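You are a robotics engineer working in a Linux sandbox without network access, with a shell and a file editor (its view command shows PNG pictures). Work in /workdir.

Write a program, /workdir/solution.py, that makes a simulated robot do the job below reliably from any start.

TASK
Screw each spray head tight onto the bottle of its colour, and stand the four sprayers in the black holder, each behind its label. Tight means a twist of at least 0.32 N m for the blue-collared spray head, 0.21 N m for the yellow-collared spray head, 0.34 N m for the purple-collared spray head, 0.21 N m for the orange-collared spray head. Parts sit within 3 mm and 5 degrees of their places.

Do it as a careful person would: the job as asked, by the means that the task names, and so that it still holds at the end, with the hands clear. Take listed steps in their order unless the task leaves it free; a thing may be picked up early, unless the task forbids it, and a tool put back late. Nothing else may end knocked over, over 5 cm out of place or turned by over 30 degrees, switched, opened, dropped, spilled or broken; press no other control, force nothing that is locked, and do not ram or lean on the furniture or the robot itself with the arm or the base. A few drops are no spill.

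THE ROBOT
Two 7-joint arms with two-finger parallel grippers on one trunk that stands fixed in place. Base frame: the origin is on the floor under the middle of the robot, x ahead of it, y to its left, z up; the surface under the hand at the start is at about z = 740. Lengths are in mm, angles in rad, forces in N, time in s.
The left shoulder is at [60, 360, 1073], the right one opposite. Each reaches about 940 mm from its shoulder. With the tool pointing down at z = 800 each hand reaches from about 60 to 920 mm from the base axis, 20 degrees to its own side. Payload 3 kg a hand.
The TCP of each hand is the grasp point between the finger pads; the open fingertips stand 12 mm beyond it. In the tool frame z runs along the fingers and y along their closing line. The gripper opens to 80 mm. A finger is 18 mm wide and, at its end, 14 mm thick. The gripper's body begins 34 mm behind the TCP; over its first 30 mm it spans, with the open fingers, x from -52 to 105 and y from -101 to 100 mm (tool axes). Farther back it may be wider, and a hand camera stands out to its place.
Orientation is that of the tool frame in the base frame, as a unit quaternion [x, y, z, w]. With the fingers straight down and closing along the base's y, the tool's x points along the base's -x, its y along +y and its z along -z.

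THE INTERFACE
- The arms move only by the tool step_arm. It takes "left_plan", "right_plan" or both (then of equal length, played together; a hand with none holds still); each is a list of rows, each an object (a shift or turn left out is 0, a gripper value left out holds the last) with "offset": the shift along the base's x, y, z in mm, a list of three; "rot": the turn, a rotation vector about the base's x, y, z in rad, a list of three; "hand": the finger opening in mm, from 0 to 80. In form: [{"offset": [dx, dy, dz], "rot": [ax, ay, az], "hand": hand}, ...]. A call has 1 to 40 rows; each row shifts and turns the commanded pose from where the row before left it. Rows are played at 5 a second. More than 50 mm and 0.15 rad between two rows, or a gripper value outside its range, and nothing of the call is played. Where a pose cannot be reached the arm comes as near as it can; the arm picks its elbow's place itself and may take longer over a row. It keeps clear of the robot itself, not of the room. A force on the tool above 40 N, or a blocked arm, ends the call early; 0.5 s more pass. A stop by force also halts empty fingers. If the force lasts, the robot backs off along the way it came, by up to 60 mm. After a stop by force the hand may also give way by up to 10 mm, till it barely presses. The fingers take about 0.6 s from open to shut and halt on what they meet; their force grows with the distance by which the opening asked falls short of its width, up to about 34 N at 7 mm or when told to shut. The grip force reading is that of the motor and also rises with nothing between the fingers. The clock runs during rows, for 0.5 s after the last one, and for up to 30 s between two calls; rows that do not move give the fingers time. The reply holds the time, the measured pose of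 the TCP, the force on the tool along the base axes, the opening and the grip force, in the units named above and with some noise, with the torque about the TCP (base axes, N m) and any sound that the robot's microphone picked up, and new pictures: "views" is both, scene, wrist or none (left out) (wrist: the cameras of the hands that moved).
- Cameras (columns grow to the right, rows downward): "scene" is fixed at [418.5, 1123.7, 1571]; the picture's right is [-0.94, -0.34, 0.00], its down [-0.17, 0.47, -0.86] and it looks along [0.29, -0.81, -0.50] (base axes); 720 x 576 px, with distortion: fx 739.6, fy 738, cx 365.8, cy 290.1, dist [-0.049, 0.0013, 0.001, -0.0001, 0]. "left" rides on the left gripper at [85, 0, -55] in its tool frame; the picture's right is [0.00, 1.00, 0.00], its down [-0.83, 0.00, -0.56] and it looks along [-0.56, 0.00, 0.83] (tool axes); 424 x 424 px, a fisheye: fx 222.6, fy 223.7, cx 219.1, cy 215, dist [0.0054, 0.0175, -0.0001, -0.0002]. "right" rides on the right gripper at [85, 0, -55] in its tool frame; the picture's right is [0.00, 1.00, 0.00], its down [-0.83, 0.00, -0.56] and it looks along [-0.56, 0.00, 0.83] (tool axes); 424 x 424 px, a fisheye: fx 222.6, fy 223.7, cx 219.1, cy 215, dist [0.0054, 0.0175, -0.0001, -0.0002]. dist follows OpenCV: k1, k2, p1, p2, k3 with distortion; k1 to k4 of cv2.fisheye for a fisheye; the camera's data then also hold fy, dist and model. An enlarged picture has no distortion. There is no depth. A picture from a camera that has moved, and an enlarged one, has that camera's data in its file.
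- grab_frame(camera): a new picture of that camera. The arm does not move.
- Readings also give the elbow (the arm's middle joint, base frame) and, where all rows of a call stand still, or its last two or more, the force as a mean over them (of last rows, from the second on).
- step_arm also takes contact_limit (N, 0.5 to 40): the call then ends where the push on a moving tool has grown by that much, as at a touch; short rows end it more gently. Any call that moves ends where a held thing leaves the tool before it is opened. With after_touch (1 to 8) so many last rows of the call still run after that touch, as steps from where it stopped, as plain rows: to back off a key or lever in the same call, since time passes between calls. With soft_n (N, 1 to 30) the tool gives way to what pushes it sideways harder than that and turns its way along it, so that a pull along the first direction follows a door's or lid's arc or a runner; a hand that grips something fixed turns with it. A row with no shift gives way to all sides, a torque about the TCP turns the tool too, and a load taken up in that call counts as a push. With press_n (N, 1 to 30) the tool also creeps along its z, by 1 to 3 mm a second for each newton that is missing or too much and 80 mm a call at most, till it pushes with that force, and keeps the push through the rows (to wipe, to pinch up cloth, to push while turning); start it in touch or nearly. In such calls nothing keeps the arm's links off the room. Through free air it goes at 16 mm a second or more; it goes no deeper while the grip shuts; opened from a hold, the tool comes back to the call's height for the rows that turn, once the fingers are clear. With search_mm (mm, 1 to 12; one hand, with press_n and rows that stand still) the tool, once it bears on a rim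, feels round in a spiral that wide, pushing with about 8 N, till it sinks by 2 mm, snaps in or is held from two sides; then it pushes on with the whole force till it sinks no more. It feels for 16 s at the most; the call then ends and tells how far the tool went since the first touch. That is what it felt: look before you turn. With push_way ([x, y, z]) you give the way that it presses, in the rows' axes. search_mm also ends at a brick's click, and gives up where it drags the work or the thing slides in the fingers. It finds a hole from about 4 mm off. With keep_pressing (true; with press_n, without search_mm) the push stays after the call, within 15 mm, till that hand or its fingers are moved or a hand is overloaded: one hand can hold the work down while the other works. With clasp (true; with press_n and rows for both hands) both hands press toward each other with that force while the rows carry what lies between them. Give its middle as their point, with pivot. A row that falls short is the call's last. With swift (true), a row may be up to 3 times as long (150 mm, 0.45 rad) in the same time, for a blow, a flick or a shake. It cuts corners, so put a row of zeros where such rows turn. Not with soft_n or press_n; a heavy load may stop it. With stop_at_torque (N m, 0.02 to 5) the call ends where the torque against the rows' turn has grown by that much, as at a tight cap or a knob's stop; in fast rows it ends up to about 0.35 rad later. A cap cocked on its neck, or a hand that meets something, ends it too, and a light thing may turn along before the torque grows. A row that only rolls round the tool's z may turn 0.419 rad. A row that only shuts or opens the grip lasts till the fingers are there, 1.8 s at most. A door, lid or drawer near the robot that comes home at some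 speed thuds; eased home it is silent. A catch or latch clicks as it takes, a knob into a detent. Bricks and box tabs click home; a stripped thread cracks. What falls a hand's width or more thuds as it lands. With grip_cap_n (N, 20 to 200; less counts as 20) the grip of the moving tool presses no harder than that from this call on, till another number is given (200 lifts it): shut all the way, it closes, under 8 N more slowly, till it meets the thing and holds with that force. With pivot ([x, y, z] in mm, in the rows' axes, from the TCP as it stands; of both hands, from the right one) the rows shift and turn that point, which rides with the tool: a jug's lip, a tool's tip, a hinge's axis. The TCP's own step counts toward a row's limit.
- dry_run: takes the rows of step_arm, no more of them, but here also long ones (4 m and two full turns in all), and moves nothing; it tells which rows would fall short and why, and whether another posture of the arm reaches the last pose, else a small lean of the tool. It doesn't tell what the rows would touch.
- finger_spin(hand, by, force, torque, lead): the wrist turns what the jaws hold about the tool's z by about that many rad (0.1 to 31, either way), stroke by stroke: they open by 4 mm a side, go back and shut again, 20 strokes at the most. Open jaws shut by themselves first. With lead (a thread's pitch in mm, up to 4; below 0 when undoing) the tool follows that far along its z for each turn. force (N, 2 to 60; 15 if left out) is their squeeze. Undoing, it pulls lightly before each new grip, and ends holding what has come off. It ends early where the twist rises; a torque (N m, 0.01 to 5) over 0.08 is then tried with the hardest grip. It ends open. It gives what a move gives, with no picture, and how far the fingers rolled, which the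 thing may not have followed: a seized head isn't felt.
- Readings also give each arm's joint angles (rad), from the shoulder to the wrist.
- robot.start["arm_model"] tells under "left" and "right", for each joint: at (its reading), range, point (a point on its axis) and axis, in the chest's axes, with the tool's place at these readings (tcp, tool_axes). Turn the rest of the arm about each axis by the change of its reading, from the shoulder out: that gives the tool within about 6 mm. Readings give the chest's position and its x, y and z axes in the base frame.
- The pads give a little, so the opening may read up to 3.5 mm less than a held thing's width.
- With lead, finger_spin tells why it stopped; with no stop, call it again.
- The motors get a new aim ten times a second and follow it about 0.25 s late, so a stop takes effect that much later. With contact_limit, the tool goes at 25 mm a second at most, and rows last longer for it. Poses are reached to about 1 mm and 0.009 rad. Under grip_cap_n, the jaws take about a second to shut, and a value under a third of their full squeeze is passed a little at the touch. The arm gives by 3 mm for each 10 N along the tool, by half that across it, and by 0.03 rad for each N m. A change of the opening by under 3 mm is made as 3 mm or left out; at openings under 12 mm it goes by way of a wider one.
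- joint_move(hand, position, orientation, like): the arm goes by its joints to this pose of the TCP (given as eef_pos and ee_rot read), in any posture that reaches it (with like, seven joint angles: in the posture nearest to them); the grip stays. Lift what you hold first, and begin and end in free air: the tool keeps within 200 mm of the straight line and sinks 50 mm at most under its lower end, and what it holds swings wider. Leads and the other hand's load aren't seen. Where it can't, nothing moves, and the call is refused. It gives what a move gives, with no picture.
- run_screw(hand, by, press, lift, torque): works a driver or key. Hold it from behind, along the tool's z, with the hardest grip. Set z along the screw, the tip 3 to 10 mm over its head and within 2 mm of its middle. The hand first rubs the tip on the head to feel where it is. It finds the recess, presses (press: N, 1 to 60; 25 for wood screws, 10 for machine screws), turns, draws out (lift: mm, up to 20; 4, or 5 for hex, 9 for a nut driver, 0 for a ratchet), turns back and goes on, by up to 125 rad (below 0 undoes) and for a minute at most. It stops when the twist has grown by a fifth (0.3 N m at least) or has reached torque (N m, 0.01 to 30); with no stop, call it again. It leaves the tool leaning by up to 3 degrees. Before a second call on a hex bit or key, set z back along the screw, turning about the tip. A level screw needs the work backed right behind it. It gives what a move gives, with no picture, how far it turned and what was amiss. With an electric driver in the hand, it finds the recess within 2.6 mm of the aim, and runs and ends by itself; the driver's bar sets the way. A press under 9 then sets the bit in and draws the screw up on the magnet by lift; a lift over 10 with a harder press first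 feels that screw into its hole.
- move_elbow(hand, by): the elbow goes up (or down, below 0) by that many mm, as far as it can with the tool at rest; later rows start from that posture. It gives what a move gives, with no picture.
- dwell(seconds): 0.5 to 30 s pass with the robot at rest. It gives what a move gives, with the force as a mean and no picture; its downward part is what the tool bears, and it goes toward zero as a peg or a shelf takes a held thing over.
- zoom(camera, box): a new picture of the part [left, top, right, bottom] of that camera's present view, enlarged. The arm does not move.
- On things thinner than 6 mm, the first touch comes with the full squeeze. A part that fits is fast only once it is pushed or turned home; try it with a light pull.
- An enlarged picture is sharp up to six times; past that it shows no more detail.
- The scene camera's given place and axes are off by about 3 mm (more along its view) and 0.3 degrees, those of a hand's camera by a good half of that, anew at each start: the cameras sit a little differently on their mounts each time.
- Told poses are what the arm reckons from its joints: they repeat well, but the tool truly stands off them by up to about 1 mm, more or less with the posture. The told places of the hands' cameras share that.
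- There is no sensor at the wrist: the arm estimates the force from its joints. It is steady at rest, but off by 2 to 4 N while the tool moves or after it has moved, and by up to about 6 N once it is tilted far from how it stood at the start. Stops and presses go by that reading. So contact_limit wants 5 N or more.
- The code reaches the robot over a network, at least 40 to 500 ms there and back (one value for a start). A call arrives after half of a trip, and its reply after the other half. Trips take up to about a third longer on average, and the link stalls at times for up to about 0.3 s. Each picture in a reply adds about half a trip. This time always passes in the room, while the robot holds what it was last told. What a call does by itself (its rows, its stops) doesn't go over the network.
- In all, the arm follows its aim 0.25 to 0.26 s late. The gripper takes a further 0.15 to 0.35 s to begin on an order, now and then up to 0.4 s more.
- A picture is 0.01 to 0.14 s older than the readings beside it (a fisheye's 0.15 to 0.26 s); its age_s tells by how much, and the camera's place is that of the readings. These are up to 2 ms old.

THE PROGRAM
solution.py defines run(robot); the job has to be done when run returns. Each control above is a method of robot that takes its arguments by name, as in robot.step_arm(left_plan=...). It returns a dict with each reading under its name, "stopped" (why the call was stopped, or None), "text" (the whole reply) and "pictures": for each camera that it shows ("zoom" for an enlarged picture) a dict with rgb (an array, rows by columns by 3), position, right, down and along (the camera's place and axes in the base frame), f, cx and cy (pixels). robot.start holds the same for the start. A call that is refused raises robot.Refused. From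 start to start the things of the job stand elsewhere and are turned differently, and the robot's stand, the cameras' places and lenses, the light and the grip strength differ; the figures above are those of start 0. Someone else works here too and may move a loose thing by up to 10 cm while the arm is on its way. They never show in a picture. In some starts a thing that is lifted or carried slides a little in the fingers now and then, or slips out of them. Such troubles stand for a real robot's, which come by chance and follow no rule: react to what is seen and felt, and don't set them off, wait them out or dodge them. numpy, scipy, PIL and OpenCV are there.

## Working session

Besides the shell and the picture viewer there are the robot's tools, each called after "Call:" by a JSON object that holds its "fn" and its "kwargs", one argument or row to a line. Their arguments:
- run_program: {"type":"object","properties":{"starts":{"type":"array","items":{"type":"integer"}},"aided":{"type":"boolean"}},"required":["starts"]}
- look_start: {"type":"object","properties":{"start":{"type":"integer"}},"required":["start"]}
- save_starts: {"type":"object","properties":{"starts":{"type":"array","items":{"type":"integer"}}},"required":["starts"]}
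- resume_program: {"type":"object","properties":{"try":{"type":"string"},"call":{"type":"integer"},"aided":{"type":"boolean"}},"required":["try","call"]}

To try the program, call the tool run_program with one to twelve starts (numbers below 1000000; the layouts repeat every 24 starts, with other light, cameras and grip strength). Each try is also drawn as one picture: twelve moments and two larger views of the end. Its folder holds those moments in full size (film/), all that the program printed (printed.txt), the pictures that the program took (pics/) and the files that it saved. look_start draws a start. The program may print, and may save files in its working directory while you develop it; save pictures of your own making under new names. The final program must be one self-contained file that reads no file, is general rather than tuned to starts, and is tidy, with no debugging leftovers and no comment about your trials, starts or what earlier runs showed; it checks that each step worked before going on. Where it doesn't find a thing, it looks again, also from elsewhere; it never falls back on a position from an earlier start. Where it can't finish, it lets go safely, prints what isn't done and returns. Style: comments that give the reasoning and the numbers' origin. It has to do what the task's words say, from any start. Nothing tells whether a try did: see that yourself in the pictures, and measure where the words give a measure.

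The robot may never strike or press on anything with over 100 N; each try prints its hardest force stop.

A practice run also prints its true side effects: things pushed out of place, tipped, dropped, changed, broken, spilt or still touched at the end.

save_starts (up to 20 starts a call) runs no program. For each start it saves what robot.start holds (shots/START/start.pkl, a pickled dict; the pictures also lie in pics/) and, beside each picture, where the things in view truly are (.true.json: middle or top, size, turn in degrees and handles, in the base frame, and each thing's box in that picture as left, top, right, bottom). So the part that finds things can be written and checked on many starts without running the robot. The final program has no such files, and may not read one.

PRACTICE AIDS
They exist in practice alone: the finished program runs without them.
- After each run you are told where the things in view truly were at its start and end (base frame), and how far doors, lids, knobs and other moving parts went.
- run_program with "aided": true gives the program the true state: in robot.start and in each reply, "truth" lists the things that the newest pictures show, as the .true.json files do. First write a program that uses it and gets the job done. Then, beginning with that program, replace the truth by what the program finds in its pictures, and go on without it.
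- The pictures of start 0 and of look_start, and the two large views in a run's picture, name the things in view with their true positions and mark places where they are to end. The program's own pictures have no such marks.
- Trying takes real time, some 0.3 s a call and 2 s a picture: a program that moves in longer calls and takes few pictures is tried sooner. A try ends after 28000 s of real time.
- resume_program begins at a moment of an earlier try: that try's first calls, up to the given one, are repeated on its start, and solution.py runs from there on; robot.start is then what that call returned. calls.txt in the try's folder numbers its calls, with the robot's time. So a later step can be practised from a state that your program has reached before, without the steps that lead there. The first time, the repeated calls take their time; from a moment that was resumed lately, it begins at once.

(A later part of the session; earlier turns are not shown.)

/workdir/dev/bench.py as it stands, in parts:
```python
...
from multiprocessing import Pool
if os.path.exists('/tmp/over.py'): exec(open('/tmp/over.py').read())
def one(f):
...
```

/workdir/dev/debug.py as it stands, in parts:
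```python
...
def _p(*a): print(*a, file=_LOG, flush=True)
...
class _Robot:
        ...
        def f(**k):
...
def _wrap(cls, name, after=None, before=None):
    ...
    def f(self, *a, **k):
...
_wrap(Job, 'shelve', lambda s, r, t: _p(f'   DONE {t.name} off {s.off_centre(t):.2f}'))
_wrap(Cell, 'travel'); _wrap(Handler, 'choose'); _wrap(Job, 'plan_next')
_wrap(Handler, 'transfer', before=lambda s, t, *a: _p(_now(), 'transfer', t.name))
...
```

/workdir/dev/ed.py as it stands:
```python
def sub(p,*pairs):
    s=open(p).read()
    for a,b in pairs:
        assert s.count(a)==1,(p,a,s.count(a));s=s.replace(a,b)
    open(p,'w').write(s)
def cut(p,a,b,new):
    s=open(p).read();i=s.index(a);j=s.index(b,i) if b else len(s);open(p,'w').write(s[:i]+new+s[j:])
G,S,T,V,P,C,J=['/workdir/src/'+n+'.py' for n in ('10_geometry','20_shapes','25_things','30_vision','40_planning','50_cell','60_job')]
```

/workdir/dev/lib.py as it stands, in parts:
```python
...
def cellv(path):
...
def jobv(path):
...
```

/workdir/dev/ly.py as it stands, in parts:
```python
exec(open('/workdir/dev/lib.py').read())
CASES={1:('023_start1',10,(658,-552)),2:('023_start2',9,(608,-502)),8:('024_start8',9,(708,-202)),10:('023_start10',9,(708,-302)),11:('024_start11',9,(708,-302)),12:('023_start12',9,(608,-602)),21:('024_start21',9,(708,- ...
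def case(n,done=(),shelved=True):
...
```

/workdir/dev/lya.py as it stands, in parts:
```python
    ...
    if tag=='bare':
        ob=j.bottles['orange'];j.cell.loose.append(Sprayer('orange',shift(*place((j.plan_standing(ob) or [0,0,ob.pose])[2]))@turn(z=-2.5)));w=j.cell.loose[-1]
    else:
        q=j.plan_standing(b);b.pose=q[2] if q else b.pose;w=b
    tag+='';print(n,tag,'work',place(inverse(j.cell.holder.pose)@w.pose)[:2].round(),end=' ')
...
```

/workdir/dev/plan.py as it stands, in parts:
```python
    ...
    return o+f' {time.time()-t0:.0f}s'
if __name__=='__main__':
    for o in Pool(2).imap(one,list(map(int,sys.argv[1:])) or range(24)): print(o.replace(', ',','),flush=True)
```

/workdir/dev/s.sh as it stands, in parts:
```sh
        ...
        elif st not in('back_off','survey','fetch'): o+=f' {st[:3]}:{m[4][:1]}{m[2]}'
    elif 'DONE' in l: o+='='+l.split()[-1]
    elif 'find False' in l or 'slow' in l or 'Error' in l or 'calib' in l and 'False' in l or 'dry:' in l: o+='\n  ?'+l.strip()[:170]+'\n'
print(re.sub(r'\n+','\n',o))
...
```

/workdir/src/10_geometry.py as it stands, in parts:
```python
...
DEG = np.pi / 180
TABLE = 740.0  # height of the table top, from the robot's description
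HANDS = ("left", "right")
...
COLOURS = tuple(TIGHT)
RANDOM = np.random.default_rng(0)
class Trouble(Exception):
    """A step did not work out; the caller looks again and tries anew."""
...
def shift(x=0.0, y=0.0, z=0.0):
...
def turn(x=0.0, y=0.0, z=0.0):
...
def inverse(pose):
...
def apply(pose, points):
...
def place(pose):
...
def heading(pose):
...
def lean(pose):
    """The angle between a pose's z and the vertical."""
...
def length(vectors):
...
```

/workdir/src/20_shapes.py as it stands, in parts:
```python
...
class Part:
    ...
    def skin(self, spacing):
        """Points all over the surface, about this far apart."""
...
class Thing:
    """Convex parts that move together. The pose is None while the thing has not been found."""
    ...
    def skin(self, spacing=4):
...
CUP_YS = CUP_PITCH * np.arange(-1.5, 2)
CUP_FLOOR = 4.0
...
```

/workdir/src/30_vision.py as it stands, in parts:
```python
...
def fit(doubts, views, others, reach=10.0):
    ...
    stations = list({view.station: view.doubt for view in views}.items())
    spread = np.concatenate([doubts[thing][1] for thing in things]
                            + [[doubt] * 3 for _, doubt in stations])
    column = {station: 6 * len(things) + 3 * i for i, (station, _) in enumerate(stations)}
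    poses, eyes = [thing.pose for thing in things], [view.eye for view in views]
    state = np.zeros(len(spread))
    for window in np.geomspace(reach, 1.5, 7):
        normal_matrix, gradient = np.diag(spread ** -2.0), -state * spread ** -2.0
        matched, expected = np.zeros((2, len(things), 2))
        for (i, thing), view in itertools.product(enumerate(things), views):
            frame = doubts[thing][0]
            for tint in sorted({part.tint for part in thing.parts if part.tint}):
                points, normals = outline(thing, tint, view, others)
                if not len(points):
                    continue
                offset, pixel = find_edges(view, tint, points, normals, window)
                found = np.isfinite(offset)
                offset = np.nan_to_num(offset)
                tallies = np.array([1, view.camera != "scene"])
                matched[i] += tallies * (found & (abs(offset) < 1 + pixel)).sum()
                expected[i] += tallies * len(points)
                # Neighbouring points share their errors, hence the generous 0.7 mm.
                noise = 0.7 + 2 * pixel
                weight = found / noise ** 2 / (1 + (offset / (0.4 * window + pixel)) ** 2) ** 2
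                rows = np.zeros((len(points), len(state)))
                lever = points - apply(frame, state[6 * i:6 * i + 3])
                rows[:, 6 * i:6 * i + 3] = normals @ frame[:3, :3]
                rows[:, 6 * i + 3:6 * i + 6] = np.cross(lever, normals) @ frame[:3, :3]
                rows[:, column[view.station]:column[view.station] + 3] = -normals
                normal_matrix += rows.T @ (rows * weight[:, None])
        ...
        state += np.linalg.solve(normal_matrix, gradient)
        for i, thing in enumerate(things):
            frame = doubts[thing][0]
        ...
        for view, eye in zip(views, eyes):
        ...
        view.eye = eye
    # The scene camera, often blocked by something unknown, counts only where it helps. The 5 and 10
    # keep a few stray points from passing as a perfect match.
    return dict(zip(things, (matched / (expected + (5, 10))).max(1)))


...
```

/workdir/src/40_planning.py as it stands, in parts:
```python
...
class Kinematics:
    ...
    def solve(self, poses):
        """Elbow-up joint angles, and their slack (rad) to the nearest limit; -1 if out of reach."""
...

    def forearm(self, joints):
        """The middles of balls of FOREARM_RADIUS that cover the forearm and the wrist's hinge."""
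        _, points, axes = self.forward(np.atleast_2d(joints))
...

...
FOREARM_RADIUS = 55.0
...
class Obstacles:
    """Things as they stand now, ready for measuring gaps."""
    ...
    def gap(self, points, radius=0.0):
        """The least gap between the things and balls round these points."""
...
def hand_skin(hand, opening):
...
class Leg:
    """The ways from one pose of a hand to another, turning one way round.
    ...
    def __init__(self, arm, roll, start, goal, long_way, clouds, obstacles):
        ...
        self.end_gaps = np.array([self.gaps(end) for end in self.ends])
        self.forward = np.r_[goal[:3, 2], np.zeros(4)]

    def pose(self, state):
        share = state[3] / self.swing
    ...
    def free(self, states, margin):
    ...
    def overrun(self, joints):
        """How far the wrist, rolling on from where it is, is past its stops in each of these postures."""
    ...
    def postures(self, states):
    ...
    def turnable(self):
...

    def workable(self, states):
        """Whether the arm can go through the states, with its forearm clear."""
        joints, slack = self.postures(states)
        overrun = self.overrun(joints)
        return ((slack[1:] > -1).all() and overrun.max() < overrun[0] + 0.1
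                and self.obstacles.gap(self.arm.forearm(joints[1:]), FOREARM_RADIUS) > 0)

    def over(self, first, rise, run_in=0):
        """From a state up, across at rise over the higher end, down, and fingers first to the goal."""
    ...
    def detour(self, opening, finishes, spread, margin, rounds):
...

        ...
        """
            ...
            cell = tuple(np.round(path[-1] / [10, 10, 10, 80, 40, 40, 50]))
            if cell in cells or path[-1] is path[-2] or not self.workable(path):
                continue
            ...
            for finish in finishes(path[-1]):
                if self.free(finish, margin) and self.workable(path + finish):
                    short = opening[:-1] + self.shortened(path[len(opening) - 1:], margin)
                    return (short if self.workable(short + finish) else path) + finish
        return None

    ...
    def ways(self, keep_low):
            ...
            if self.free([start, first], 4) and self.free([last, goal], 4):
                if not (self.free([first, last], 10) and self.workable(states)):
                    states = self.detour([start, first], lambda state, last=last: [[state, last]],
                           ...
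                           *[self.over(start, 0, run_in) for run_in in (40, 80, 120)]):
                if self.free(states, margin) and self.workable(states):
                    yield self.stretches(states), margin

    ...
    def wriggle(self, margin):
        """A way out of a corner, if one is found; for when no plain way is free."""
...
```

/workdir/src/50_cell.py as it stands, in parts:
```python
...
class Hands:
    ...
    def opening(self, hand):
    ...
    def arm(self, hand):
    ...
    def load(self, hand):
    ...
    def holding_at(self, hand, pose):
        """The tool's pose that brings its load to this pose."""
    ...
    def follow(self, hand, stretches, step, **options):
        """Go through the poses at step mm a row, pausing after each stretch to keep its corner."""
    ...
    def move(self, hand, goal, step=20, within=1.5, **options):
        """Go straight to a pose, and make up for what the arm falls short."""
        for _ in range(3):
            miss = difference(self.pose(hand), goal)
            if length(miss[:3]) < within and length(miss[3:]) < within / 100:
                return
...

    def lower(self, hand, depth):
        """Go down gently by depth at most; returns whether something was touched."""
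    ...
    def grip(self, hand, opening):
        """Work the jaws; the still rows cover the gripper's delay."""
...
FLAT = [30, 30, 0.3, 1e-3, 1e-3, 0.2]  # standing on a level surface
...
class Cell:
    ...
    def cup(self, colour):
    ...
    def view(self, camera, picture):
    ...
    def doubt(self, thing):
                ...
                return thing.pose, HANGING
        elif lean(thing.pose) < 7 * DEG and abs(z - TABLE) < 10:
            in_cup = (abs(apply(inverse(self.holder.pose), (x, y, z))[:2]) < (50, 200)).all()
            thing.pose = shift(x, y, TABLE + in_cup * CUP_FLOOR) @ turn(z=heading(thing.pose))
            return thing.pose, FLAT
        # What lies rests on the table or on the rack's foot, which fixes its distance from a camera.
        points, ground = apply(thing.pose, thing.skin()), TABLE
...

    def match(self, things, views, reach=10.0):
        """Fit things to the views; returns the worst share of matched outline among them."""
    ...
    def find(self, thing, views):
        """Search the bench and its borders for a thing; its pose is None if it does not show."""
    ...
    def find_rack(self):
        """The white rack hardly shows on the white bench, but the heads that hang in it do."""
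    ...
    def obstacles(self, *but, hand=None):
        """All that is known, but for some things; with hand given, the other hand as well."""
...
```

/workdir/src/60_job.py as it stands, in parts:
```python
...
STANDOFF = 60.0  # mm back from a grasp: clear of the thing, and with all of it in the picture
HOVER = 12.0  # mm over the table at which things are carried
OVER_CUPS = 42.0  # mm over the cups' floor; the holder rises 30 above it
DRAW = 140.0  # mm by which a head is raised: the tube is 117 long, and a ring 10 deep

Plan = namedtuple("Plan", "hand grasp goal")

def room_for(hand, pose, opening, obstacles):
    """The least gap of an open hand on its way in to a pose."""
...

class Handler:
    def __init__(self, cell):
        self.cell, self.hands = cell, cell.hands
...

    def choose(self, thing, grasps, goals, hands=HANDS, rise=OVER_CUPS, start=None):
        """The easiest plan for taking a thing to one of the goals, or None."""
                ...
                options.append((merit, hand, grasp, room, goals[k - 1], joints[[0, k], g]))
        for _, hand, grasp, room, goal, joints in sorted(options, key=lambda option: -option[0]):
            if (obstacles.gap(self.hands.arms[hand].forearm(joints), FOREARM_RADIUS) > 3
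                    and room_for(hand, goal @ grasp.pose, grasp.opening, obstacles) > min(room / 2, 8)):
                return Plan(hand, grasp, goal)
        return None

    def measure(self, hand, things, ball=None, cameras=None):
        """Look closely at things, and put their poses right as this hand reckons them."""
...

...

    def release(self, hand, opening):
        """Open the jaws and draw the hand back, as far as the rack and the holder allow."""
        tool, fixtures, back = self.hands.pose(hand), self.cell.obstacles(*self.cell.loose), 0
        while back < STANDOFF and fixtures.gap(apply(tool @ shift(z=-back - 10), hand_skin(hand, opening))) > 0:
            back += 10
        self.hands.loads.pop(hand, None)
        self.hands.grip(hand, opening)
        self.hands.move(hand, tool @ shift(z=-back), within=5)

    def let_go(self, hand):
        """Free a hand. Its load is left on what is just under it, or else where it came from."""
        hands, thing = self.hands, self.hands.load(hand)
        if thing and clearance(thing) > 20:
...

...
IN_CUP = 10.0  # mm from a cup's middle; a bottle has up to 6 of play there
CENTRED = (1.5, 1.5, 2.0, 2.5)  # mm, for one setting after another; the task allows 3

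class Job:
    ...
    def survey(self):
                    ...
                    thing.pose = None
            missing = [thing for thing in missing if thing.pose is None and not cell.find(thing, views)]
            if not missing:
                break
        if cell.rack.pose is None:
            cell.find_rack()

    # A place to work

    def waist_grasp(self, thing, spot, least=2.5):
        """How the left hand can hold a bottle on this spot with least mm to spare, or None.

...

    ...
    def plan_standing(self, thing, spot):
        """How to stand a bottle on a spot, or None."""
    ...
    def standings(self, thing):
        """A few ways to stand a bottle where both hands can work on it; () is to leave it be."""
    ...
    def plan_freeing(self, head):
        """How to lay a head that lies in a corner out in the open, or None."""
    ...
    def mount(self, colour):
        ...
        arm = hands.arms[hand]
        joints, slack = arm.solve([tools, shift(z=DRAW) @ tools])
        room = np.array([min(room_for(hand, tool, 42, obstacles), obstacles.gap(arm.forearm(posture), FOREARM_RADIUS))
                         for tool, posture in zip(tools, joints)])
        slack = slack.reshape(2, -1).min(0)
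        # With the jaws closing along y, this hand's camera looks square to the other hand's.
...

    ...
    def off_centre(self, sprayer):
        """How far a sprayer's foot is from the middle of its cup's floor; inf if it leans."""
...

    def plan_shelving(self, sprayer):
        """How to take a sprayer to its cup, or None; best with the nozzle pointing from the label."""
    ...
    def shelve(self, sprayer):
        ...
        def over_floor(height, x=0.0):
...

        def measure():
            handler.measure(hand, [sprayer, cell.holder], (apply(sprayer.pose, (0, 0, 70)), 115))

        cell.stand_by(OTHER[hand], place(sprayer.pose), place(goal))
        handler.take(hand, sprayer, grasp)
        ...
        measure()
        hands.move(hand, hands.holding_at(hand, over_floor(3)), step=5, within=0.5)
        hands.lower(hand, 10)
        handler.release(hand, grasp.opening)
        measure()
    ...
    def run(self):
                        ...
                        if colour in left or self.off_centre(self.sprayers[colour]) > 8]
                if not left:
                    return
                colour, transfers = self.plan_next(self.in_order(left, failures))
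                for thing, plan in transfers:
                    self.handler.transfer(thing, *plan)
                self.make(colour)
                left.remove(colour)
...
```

View /workdir/pics/m.jpg

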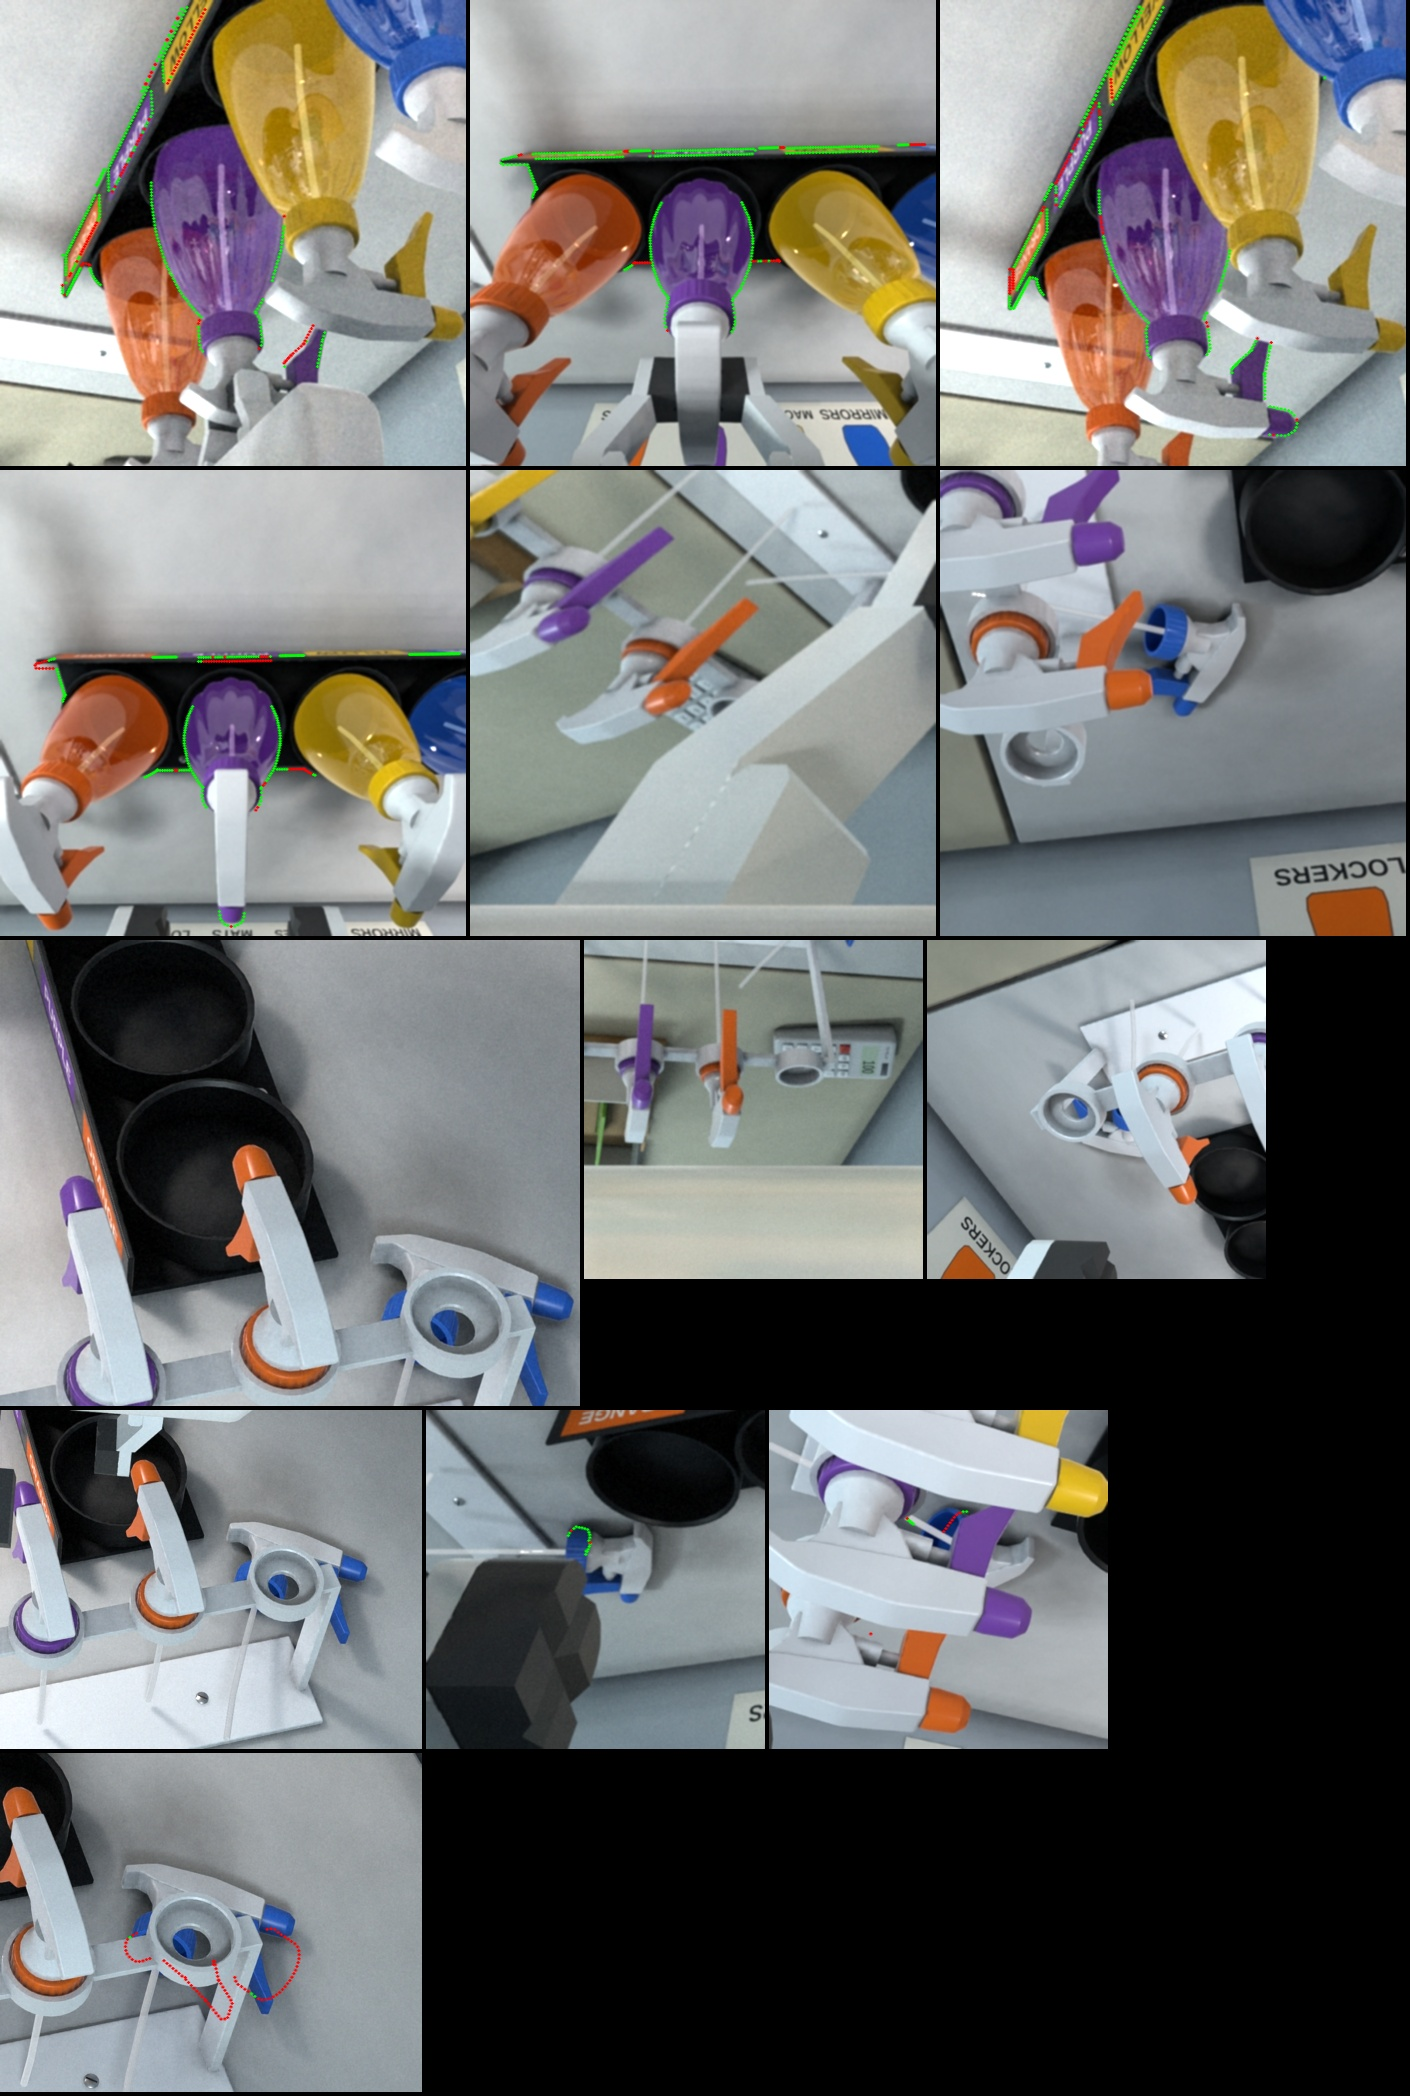

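```bash
cd /workdir && cat > dev/hb.py <<'E'
# relative error sprayer-holder by kind of measurement
exec(open('/workdir/dev/lib.py').read())
import os,collections
from multiprocessing import Pool
if os.path.exists('/tmp/over.py'): exec(open('/tmp/over.py').read())
def one(f):
    d=pickle.load(open(f,'rb'))
    if 'holder' not in d['things']: return []
    d,V,T,c=cellv(f);s=T[d['things'][0]];H=c.holder
    tr=d['truth'].get(s.colour+' bottle')
    if not tr: return []
    Ht=np.round((place(H.pose)[:2]-[18,13])/50)*50+[18,13]
    z=place(s.pose)[2]-TABLE;kind='after' if not d['loads'] else 'low' if z<9 else 'before' if z<20 else 'over'
    if REFIT:
        H.pose=shift(*(Ht+np.random.default_rng(int(f[-7:-4])).normal(size=2)),TABLE)
        c.match([s,H],V,REFIT)
    es=(apply(s.pose,(0,0,s.height/2))-tr['centre'])[:2];eh=place(c.cup(s.colour))[:2]-Ht-[0,CUP_YS[c.labels.index(s.colour)]]
    return [(kind,es,eh,f)]
REFIT=float(sys.argv[1])
if __name__=='__main__':
    F=[f for r in sys.argv[2:] for f in sorted(glob.glob(f'/workdir/runs/{r}*/v*.pkl'))]
    R=sum(Pool(2).map(one,F),[])
    for k in ('before','over','low','after'):
        g=[r for r in R if r[0]==k];es=np.array([r[1] for r in g]);eh=np.array([r[2] for r in g]);r=es-eh;w=length(r-r.mean(0)).argmax()
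        print(f'{k:7s}',len(g),'spr',es.mean(0),es.std(0),'hold',eh.mean(0),eh.std(0),'rel',r.mean(0),r.std(0),abs(r-r.mean(0)).max(0),g[w][3][14:])
E
rm -f /tmp/over.py; OMP_NUM_THREADS=1 python3 dev/hb.py 0 026 027; time OMP_NUM_THREADS=1 python3 dev/hb.py 5 027
```

```text
before  53 spr [-0.14 -0.25] [0.66 0.51] hold [-0.75 -0.84] [0.58 0.5 ] rel [0.61 0.58] [0.43 0.51] [0.92 1.19] 026_start1/v044.pkl
over    56 spr [ 0.46 -0.36] [0.99 0.57] hold [ 0.49 -0.91] [1.26 0.77] rel [-0.04  0.55] [0.61 0.91] [1.58 2.45] 027_start25/v079.pkl
low     73 spr [-0.6  -0.32] [0.65 0.47] hold [-0.81 -0.72] [0.59 0.54] rel [0.21 0.41] [0.36 0.48] [1.   1.42] 027_start25/v047.pkl
after   73 spr [ 0.17 -0.44] [1.12 0.5 ] hold [ 0.2  -0.89] [1.17 0.66] rel [-0.03  0.45] [0.39 0.65] [0.86 1.95] 027_start25/v081.pkl
before  35 spr [-0.32 -0.2 ] [0.71 0.51] hold [-0.99 -0.93] [0.54 0.46] rel [0.67 0.72] [0.49 0.46] [0.94 0.86] 027_start41/v033.pkl
over    38 spr [ 0.4  -0.41] [0.96 0.54] hold [ 0.36 -0.93] [1.21 0.72] rel [0.04 0.51] [0.61 0.84] [1.65 2.19] 027_start31/v036.pkl
low     53 spr [-0.76 -0.3 ] [0.67 0.43] hold [-0.98 -0.73] [0.58 0.53] rel [0.22 0.43] [0.39 0.56] [1.17 1.34] 027_start25/v047.pkl
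after   53 spr [ 0.26 -0.43] [1.12 0.53] hold [ 0.19 -0.9 ] [1.14 0.53] rel [0.06 0.47] [0.4  0.58] [0.85 1.88] 027_start25/v081.pkl
real	0m57.315s
user	1m44.603s
sys	0m4.564s
```

```bash
cd /workdir && cat > /tmp/e.py <<'E'
exec(open('/workdir/dev/ed.py').read())
sub(V,('matched, expected = np.zeros((2, len(things), 2))','matched, missed = np.zeros((2, len(things)))'),
('''                tallies = np.array([1, view.camera != "scene"])
                matched[i] += tallies * (found & (abs(offset) < 1 + pixel)).sum()
                expected[i] += tallies * len(points)
''','''                hits = (found & (abs(offset) < 1 + pixel)).sum()
                matched[i] += hits
                # The scene camera's long line of sight is often crossed by something unknown.
                missed[i] += (len(points) - hits) * (0.25 if view.camera == "scene" else 1)
'''),
('''    # The scene camera, often blocked by something unknown, counts only where it helps. The 5 and 10
    # keep a few stray points from passing as a perfect match.
    return dict(zip(things, (matched / (expected + (5, 10))).max(1)))
''','''    # The 5 keeps a few stray points from passing as a perfect match.
    return dict(zip(things, matched / (matched + missed + 5)))
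'''))
sub(C,('''        elif lean(thing.pose) < 7 * DEG and abs(z - TABLE) < 10:
            in_cup = (abs(apply(inverse(self.holder.pose), (x, y, z))[:2]) < (50, 200)).all()
            thing.pose = shift(x, y, TABLE + in_cup * CUP_FLOOR) @ turn(z=heading(thing.pose))
            return thing.pose, FLAT
''','''        else:
            outside = (abs(apply(inverse(self.holder.pose), (x, y, z))[:2]) - (50, 200)).max()
            # From above a lean hardly shows, but only the holder can prop up a bottle.
            if lean(thing.pose) < 45 * DEG if outside > 45 else lean(thing.pose) < 7 * DEG and z < TABLE + 15:
                thing.pose = shift(x, y, TABLE + (outside < 0) * CUP_FLOOR) @ turn(z=heading(thing.pose))
                return thing.pose, FLAT
'''),
('''        """Go straight to a pose, and make up for what the arm falls short."""
''','''        """Go straight to a pose, and make up for what the arm falls short."""
        if not self.arms[hand].reaches(goal):  # an arm that has been stretched out is hard to bend again
            raise Trouble(f"{place(goal).round()} is out of the {hand} hand's reach")
'''))
sub(P,('''    def forearm(self, joints):
''','''    def reaches(self, pose):
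        return self.solve(pose)[1][0] > -1

    def forearm(self, joints):
'''),
('''        self.forward = np.r_[goal[:3, 2], np.zeros(4)]
''','''        self.forward = np.r_[goal[:3, 2], np.zeros(4)]
        self.forearm_gap = obstacles.gap(arm.forearm(arm.solve([start, goal])[0]), FOREARM_RADIUS)
'''),
('''    def workable(self, states):
        """Whether the arm can go through the states, with its forearm clear."""
''','''    def workable(self, states, margin):
        """Whether the arm can go through the states, with its forearm clear.

        The forearm gets a wider margin than the hand, as the robot picks the elbow's place itself.
        """
'''),
('''FOREARM_RADIUS) > 0)
''','''FOREARM_RADIUS)
                > min(3 * margin - 5, self.forearm_gap - 3))
'''),
('not self.workable(path):','not self.workable(path, margin):'),
('self.workable(path + finish)','self.workable(path + finish, margin)'),
('self.workable(short + finish)','self.workable(short + finish, margin)'),
('10) and self.workable(states))','10) and self.workable(states, 10))'),
('margin) and self.workable(states):','margin) and self.workable(states, margin):'))
cut(J,'''        for _, hand, grasp, room, goal, joints in sorted(options''','    def measure(self, hand','''        options.sort(key=lambda option: -option[0])
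        for least, (_, hand, grasp, room, goal, joints) in itertools.product((30, 15, 3), options):
            if (obstacles.gap(self.hands.arms[hand].forearm(joints), FOREARM_RADIUS) > least
                    and room_for(hand, goal @ grasp.pose, grasp.opening, obstacles) > min(room / 2, 8)):
                return Plan(hand, grasp, goal)
        return None

''')
cut(J,'''    def release(self, hand''','    def let_go(self','''    def release(self, hand, opening):
        """Open the jaws and draw the hand back, as far as the rack, the holder and its reach allow."""
        tool, fixtures = self.hands.pose(hand), self.cell.obstacles(*self.cell.loose)
        for _ in range(int(STANDOFF / 10)):
            back = tool @ shift(z=-10)
            if fixtures.gap(apply(back, hand_skin(hand, opening))) > 0 and self.hands.arms[hand].reaches(back):
                tool = back
        self.hands.loads.pop(hand, None)
        self.hands.grip(hand, opening)
        self.hands.follow(hand, [[tool]], 20)

''')
sub(J,('''arm.solve([tools, shift(z=DRAW) @ tools])''','''arm.solve([tools, shift(z=DRAW) @ tools, tools @ shift(z=-STANDOFF)])'''),
('slack = slack.reshape(2, -1).min(0)','slack = slack.reshape(3, -1).min(0)'),
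('''        hands.move(hand, hands.holding_at(hand, over_floor(3)), step=5, within=0.5)
        hands.lower(hand, 10)
''','''        # The arm misses by up to 1 mm and 0.009 rad, over 2 mm at the foot, but its readings show that.
        allowance = np.zeros(2)
        for _ in range(5):
            hands.move(hand, hands.holding_at(hand, shift(*-allowance) @ over_floor(3)), step=5, within=0.5)
            hands.lower(hand, 10)
            miss = place(sprayer.pose - over_floor(0))[:2]
            if length(miss) < 0.8:
                break
            allowance += miss / 2
'''),
('CENTRED = (1.5, 1.5, 2.0, 2.5)','CENTRED = (1.8, 2.0, 2.3, 2.6)'),
('''            missing = [thing for thing in missing if thing.pose is None and not cell.find(thing, views)]
            if not missing:
                break
        if cell.rack.pose is None:
            cell.find_rack()
''','''            # What is found in one round may explain why another thing shows only in part.
            missing, count = [thing for thing in missing if thing.pose is None], np.inf
            while len(missing) < count:
                missing, count = [thing for thing in missing if not cell.find(thing, views)], len(missing)
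                if cell.rack.pose is None:
                    cell.find_rack()
            if not missing:
                break
'''),
('''
        def measure():
            handler.measure(hand, [sprayer, cell.holder], (apply(sprayer.pose, (0, 0, 70)), 115))
''',''),
('''    def plan_shelving(self''','''    def measure_at_holder(self, hand, sprayer):
        self.handler.measure(hand, [sprayer, self.cell.holder], (apply(sprayer.pose, (0, 0, 70)), 115))

    def still_centred(self, sprayer):
        """A last close look, in case a sprayer has been nudged since it was set down."""
        self.measure_at_holder("left", sprayer)
        return self.off_centre(sprayer) < CENTRED[2]

    def plan_shelving(self'''),
('''                if not left:
                    return
''','''                if not left:
                    left = [colour for colour in COLOURS if not self.still_centred(self.sprayers[colour])]
                    failures.update(left)
                if not left:
                    return
'''))
s=open(J).read().replace(' measure()\n',' self.measure_at_holder(hand, sprayer)\n');open(J,'w').write(s)
sub('/workdir/dev/debug.py',("_wrap(Cell, 'travel');","_wrap(Job, 'still_centred', lambda s, r, t: _p(f'   FINAL {t.name} off {s.off_centre(t):.2f}'))\n_wrap(Cell, 'travel');"))
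sub('/workdir/dev/s.sh',("elif 'DONE' in l:","elif 'DONE' in l or 'FINAL' in l:"),("'slow' in l","'slow t' in l"))
s=open('/workdir/dev/lya.py').read().replace('j.plan_standing(b)','next(j.standings(b),None)').replace('j.plan_standing(ob)','next(j.standings(ob),None)');open('/workdir/dev/lya.py','w').write(s)
E
python3 /tmp/e.py; sed -n '/c252\] transfer/,/c329/p' runs/027_start36/trace.txt | cut -c1-200; (OMP_NUM_THREADS=1 python3 dev/lya.py 1 2 8 10 > /tmp/a.txt &  OMP_NUM_THREADS=1 python3 dev/lya.py 11 12 21; wait; cat /tmp/a.txt)
```

```text
[433s c252] transfer blue head
   v34 c261 r blue head (733.1,-548.1,19.6) a-33 l101.0 q0.97 eh[-0.9,-0.3,0.4] y147 t101
   grip blue head r [777.9,-578.4,22.6] w7.6 F[0.0,-1.0,4.4] tilt 27 [-0.2, 1.0, -0.0, 1.3, -0.6, 0.8, -1.3]
   v35 c265 r blue head (732.2,-551.1,19.2) a-29 l95.5 q0.88 eh[-0.9,0.4,0.7] y152 t96
[472s c265] TROUBLE the right hand finds no way to [ 493. -461.  775.] < mount fetch transfer set_down travel
[472s c265] back_off
[476s c267] survey
[502s c276] mount blue
[502s c276] fetch blue head blue bottle
[502s c276] transfer blue head
   v36 c283 r blue head (732.4,-550.2,19.6) a-29 l101.1 q0.96 eh[-0.2,-0.4,-0.6] y151 t101
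   grip blue head r [778.7,-577.2,23.2] w7.7 F[0.1,0.0,5.2] tilt 33 [-0.2, 1.0, -0.0, 1.3, -0.7, 0.8, -1.2]
   v37 c289 r blue head (731.5,-553.7,19.8) a-26 l96.6 q0.88 eh[-0.4,-0.0,1.8] y155 t96
   v38 c294 r blue head (495.2,-407.0,29.2) a-45 l99.2 q0.89 eh[0.4,-0.3,1.0] y135 t99
   lower True r [531.3,-445.9,24.6] w7.6 F[-1.4,-0.3,1.5] (494.6,-407.9,19.8) a-45 l99.8
   v39 c299 r blue head (495.0,-407.8,19.4) a-45 l99.9 q0.96 eh[-0.6,-0.1,-1.0] y135 t101
   v40 c306 r blue head (494.5,-408.1,20.1) a-45 l101.1 q0.96 eh[-0.9,-0.5,-0.0] y135 t101
   grip blue head r [496.6,-405.8,23.7] w32.4 F[-0.4,1.6,1.7] tilt 21 [-0.1, 0.4, 0.0, 2.4, -0.5, 0.6, -0.4]
   v41 c311 r blue head (494.3,-408.4,19.6) a-45 l101.4 q0.94 eh[-1.2,-0.7,-0.1] y136 t101
   v42 c318 r blue head (431.3,-262.0,282.0) a60 l0.1 q0.95 eh[-0.3,-0.6,1.0] y-119 t0 | blue bottle (435.3,-257.7,-0.1) a-118 l0.0 q0.97 eb[0.3,0.3,0.6] y164 t0
   v43 c323 r blue head (435.0,-258.3,147.7) a60 l0.7 q0.96 eh[-0.7,-0.5,0.8] y-119 t1 | blue bottle (435.0,-258.2,-0.1) a-116 l0.0 q0.95 eb[0.0,-0.2,0.7] y164 t0
   lower True r [439.3,-260.9,133.1] w32.4 F[1.0,1.4,0.0] (434.9,-258.4,130.8) a60 l0.2
[622s c329] screw blue sprayer
11 start work [-235.  -30.] 6s
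11 y work [-235.  -60.] 6s right w3.5 at[  1.  -4. -56.] room 14.0 goal [-235.   90.] way (6, 6) 1s | right z[ 0.49 -0.85  0.17] way (2, 25) 0s
12 start work [-235. -150.] 4s
12 y work [-175.   60.] 6s right w5.5 at[53. -4. -1.] room 6.0 goal [-175. -120.] way None 54s | right z[-0.47  0.81 -0.34] way (2, 25) 0s
12 yp work [-175.   60.] 6s right w5.5 at[53. -4. -1.] room 6.0 goal [-175. -120.] way (22, 6) 3s | right z[-0.25  0.95 -0.17] way (2, 25) 0s
21 start work [-235.   30.] 8s right w3.5 at[   4.   -4. -105.] room 16.3 goal [-175. -120.] way (5, 6) 3s | right z[ 0.85 -0.49  0.17] way (2, 25) 0s
1 start work [-235. -120.] 5s
1 y work [-235.    0.] 6s right w3.5 at[   5.   -4. -106.] room 10.4 goal [-235. -150.] way (3, 12) 0s | right z[ 0.26  0.97 -0.  ] way (2, 25) 0s
2 start work [162. 241.] 2s
2 y work [-235.  -30.] 2s
2 yp work [-235.  -30.] 2s
2 bare work [-235.  120.] 6s right w58 at[-13.  -8.  28.] room 7.0 goal [-175. -120.] way (3, 4) 0s work [-235.  120.] | right z[-0.47  0.81 -0.34] way (2, 25) 0s
8 start work [-55. 272.] 2s
8 y work [-235.  -90.] 4s
8 yp work [-235.  -90.] 4s
8 bare work [-175.   60.] 7s right w5.5 at[54. -4. -1.] room 4.2 goal [-175.  -90.] way (7, 6) 5s work [-235.  120.] | right z[ 1. -0. -0.] way (2, 12) 0s
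10 start work [-175.    0.] 7s left w60 at[15. -8. 29.] room 7.5 goal [-235. -150.] way (3, 25) 0s | right z[ 0.95 -0.25  0.17] way (2, 25) 0s
```

```bash
cd /workdir && cat > /tmp/t.py <<'E'
exec(open('/workdir/dev/lib.py').read())
from multiprocessing import Pool
def one(a):
    global RANDOM
    run,v,gv,seed=a;RANDOM=np.random.default_rng(seed)
    d,V,T,j=jobv(f'runs/{run}/v{v:03d}.pkl');h=j.hands;hand=list(d['loads'])[0];load=h.load(hand)
    g=pickle.load(open(f'runs/{run}/v{gv:03d}.pkl','rb'))['poses'][load.name];goal=h.holding_at(hand,g);start=h.pose(hand)
    cl=[hand_skin(hand,round(h.opening(hand))),apply(inverse(start)@load.pose,load.skin())];o=f'{run} {v}'
    for lw in (False,True):
        leg=Leg(h.arms[hand],h.joints(hand)[6],start,goal,lw,cl,j.cell.obstacles(load,hand=hand))
        if not leg.turnable(): continue
        o+=f' [{leg.end_gaps[0]} {leg.forearm_gap:.0f} {leg.yaw:.1f}]'
        for m in (6,4,3):
            t=time.time();r=next(leg.wriggle(m),None);o+=f' {m}:{r and len(r[0])}/{time.time()-t:.0f}s'
    return o
if __name__=='__main__':
    for o in Pool(2).imap(one,[('027_start36',v,38,s) for v in (35,37) for s in range(3)]): print(o,flush=True)
E
OMP_NUM_THREADS=1 python3 /tmp/t.py
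```

```text
027_start36 35 [[9.1  2.54] 3 -0.3] 6:5/3s 4:5/3s 3:4/1s
027_start36 35 [[9.1  2.54] 3 -0.3] 6:5/3s 4:6/1s 3:5/3s
027_start36 35 [[9.1  2.54] 3 -0.3] 6:4/1s 4:5/1s 3:4/3s
027_start36 37 [[9.54 2.97] 14 -0.3] 6:5/7s 4:5/2s 3:5/3s
027_start36 37 [[9.54 2.97] 14 -0.3] 6:5/1s 4:4/4s 3:5/2s
027_start36 37 [[9.54 2.97] 14 -0.3] 6:4/1s 4:5/3s 3:4/1s
```

```bash
cd /workdir && cat > /tmp/t.py <<'E'
exec(open('/workdir/dev/ly.py').read())
j,h=case(12,('yellow','blue'));b=j.bottles['blue'];b.pose=next(j.standings(b)).goal
hand,g,goal=j.plan_freeing(h);a,bb=h.pose@g.pose,shift(z=HOVER)@goal@g.pose;arm=j.hands.arms[hand]
print(a[:3],arm.solve([a,bb]))
cl=[hand_skin(hand,round(g.width)),apply(inverse(g.pose),h.skin())]
for lw in (False,True):
    leg=Leg(arm,arm.solve(a)[0][0,6],a,bb,lw,cl,j.cell.obstacles(h))
    if not leg.turnable(): continue
    print(leg.end_gaps,leg.forearm_gap,leg.yaw)
    for dz in (50,120,220):
        st=leg.over(leg.ends[0],dz);jo,sl=leg.postures(st);print(dz,sl.min(),leg.overrun(jo).max(),leg.obstacles.gap(arm.forearm(jo),55),[leg.free(st[i:i+2],4) for i in range(4)])
    for m in (6,4,3):
        t=time.time();r=next(leg.wriggle(m),None);print(f' {m}:{r and len(r[0])}/{time.time()-t:.0f}s')
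E
OMP_NUM_THREADS=1 python3 /tmp/t.py
```

```text
[[  -0.13   -0.99   -0.05  777.41]
 [  -0.83    0.13   -0.54 -577.57]
 [   0.54   -0.03   -0.84  761.64]] (array([[-0.13,  1.07, -0.1 ,  1.25, -0.65,  0.88, -1.16],
       [-0.09,  0.5 , -0.02,  2.22, -0.43,  0.94, -0.22]]), array([0.66, 0.82]))
[[ 6.13 -0.1 ]
 [ 9.29 11.27]] 11.613647302059917 -0.967479916508108
50 0.655796995692882 0.0 11.613647302059917 [True, False, True, True]
120 0.655796995692882 0.0 11.613647302059917 [False, False, False, True]
220 0.655796995692882 0.0 11.613647302059917 [False, True, False, True]
 6:None/0s
 4:None/30s
 3:None/34s
```

```bash
cd /workdir && cat > /tmp/e.py <<'E'
exec(open('/workdir/dev/ed.py').read())
cut(J,'''    def choose(self, thing''','    def measure(self, hand','''    def options(self, hand, thing, start, grasps, goals, rise, obstacles):
        """The plans that are within a hand's reach, each with its merit and its posture at the goal."""
        arm, itself = self.hands.arms[hand], Obstacles([Thing(thing.name, thing.parts, np.eye(4))])
        rooms = [(grasp, room_for(hand, start @ grasp.pose, grasp.opening, obstacles))
                 for grasp in grasps if (start @ grasp.pose)[2, 2] < 0.2]
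        rooms = [(grasp, room) for grasp, room in rooms
                 if room > LEAST_ROOM and room_for(hand, grasp.pose, grasp.opening, itself) > 0.5]
        goals = list(goals) if rooms else []
        if not goals:
            return
        poses = np.array([start, *goals])[:, None] @ np.array([grasp.pose for grasp, _ in rooms])
        joints, slack = arm.solve([poses, poses @ shift(z=-STANDOFF), shift(z=rise) @ poses])
        joints = joints.reshape(3, *poses.shape[:2], 7)[0]
        slack = slack.reshape(3, *poses.shape[:2]).min(0)
        slack = np.minimum(slack[0], slack[1:])
        for g, (grasp, room) in enumerate(rooms):
            arm_room = obstacles.gap(arm.forearm(joints[0, g]), FOREARM_RADIUS)
            for k in np.flatnonzero((slack[:, g] > 0.12) & (arm_room > LEAST_ROOM)):
                # Slack counts up to 0.6 rad and the hand's room up to 15 mm; much twisting counts against.
                merit = (min(slack[k, g], 0.6) - cramping(room, 15) - cramping(arm_room, 30)
                         - grasp.penalty - 0.02 * abs(joints[k + 1, g] - joints[0, g]).sum())
                yield merit, Plan(hand, grasp, goals[k]), joints[k + 1, g]

    def choose(self, thing, grasps, goals, hands=HANDS, rise=OVER_CUPS, start=None):
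        """The easiest plan for taking a thing to one of the goals and this far above it, or None."""
        start = thing.pose if start is None else start
        obstacles = self.cell.obstacles(thing)
        options = [option for hand, goals in zip(hands, itertools.tee(goals))
                   for option in self.options(hand, thing, start, grasps, goals, rise, obstacles)]
        best, best_merit = None, -np.inf
        # The room at the goal takes long to work out, and can only lower a merit.
        for merit, plan, joints in sorted(options, key=lambda option: -option[0]):
            if merit <= best_merit:
                break
            hand, grasp, goal = plan
            there, *above = (room_for(hand, shift(z=z) @ goal @ grasp.pose, grasp.opening, obstacles)
                             for z in (0, 70, 140))
            around = min(*above, obstacles.gap(self.hands.arms[hand].forearm(joints), FOREARM_RADIUS))
            merit -= cramping(there, 10) + cramping(around, 30)
            if merit > best_merit:
                best, best_merit = plan, merit
        return best

''')
sub(J,('''class Handler:
''','''def cramping(room, enough):
    """How much it counts against a plan that it leaves less than enough room."""
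    return 0.25 * np.log(max(enough / room, 1)) if room > LEAST_ROOM else np.inf


class Handler:
'''),
('''and a ring 10 deep
''','''and a ring 10 deep
LEAST_ROOM = 2.5  # mm; things are located to about 1, and the arm misses by as much
'''),('least=2.5','least=LEAST_ROOM'))
E
python3 /tmp/e.py;  (OMP_NUM_THREADS=1 python3 dev/lya.py 1 2 8 10 > /tmp/a.txt &  OMP_NUM_THREADS=1 python3 dev/lya.py 11 12 21; wait; cat /tmp/a.txt) | grep way; OMP_NUM_THREADS=1 python3 dev/plan.py | sed 's/\[-175,-90\]//g; s/ w-100\/12\/12//g'
```

```text
11 y work [-235.  -60.] 6s right w3.5 at[  1.  -4. -56.] room 14.0 goal [-235.   90.] way (6, 6) 1s | right z[ 0.49 -0.85  0.17] way (2, 25) 0s
12 y work [-175.   60.] 7s right w5.5 at[53. -4. -1.] room 6.0 goal [-175.  -90.] way (4, 6) 3s | right z[-0.    0.98 -0.17] way (2, 25) 0s
21 start work [-235.   30.] 9s right w3.5 at[   4.   -4. -105.] room 16.3 goal [-175. -120.] way (7, 4) 19s | right z[ 0.87 -0.5  -0.  ] way (2, 25) 0s
1 y work [-235.    0.] 6s right w3.5 at[   5.   -4. -105.] room 10.9 goal [-235. -150.] way (3, 4) 1s | right z[ 0.26  0.97 -0.  ] way (2, 25) 0s
2 bare work [-235.  120.] 7s right w58 at[-13.  -8.  28.] room 7.0 goal [-175. -120.] way (3, 4) 0s work [-235.  120.] | right z[-0.25  0.95 -0.17] way (2, 25) 0s
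8 bare work [-175.   60.] 7s right w5.5 at[54. -4. -1.] room 3.8 goal [-175.  -90.] way (5, 6) 4s work [-235.  120.] | right z[ 1. -0. -0.] way (2, 12) 0s
10 start work [-175.    0.] 7s left w60 at[15. -8. 29.] room 7.5 goal [-235. -150.] way (3, 25) 0s | right z[ 1. -0. -0.] way (2, 25) 0s
0: | y l r l0 | o l r w-90/12/12 l0 | b l r w-90/12/12 l0 | p l r w-90/12/12 l0 16s
1: | b r[-235,-150] free r w-90/12/12 r0 | y r r w-90/12/12 r0 | o r r w-90/12/12 r0 | p l r w-90/12/12 r0 26s
2: | y l[-205,30] r l0 | b l[-175,60] r w-120/12/12 l0 | o l[-235,120] r r0 | p l[-235,120] r r0 36s
3: | y r r l0 | o l r w-90/12/12 r0 | b l r w-90/12/12 l0 | p l r w-90/12/12 l0 13s
4: | y r r l0 | o l r w-90/12/12 r0 | p l r w-90/12/12 l0 | b l r w-90/12/12 l0 15s
5: | y l r l0 | o l r w-90/12/12 r0 | p l r w-90/12/12 l0 | b l r w-90/12/12 l0 14s
6: | y r r l0 | b l r w-90/12/12 l0 | o r r w-90/12/12 r0 | p l r w-90/12/12 r0 14s
7: | y r r l0 | o l r w-90/12/12 r0 | p l r w-90/12/12 l0 | b l r w-90/12/12 l0 14s
8: | y l[-235,-60] r w-90/12/12 l0 | p l[-235,-90] r l0 | o l[-175,60] r l0 | b l[-235,120] r l0 51s
9: | y l r l0 | o l r w-90/12/12 l0 | b l r w-90/12/12 l0 | p l r w-90/12/12 l0 16s
10: | y l[-175,0] free r l0 | o l r w-90/12/12 r0 | b l r w-90/12/12 l0 | p l r w-90/12/12 l0 22s
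11: | y l[-235,0] free r w-120/4/4 l0 | o l r w-90/12/12 r0 | b l r w-90/12/12 l0 | p l r w-90/12/12 l0 32s
12: | y l[-235,30] r w-110/4/4 l0 | b l[-175,60] free r w-100/4/4 l0 | o r r w-90/12/12 r0 | p l r w-90/12/12 r0 34s
13: | y l r l0 | o l r w-90/12/12 r0 | b l r w-90/12/12 l0 | p l r w-90/12/12 l0 15s
14: | y l r l0 | o l r w-90/12/12 r0 | b l r w-90/12/12 l0 | p l r w-90/12/12 l0 15s
15: | y l r l0 | o l r w-90/12/12 r0 | p l r w-90/12/12 l0 | b l r w-90/12/12 l0 14s
16: | y r r l0 | o l r w-90/12/12 r0 | b l r w-90/12/12 l0 | p l r w-90/12/12 l0 15s
17: | y -[-200,16] r w-100/4/4 l0 | o l r w-90/12/12 l0 | p l r w-90/12/12 l0 | b l r w-90/12/12 l0 12s
18: | y l r l0 | o l r w-90/12/12 r0 | b l r w-90/12/12 l0 | p l r w-90/12/12 l0 15s
19: | y r r l0 | o r r w-90/12/12 r0 | p l r w-90/12/12 l0 | b l r w-90/12/12 l0 15s
20: | y l r l0 | b l r w-90/12/12 l0 | o l r w-90/12/12 r0 | p l r w-90/12/12 l0 15s
21: | y l[-235,30] free r w-110/12/12 l0 | o l r w-90/12/12 r0 | b l r w-90/12/12 l0 | p l r w-90/12/12 l0 25s
22: | y l r l0 | o l r w-90/12/12 l0 | p l r w-90/12/12 l0 | b l r w-90/12/12 l0 14s
23: | y l r l0 | o l r w-90/12/12 l0 | b l r w-90/12/12 l0 | p l r w-90/12/12 l0 13s
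```

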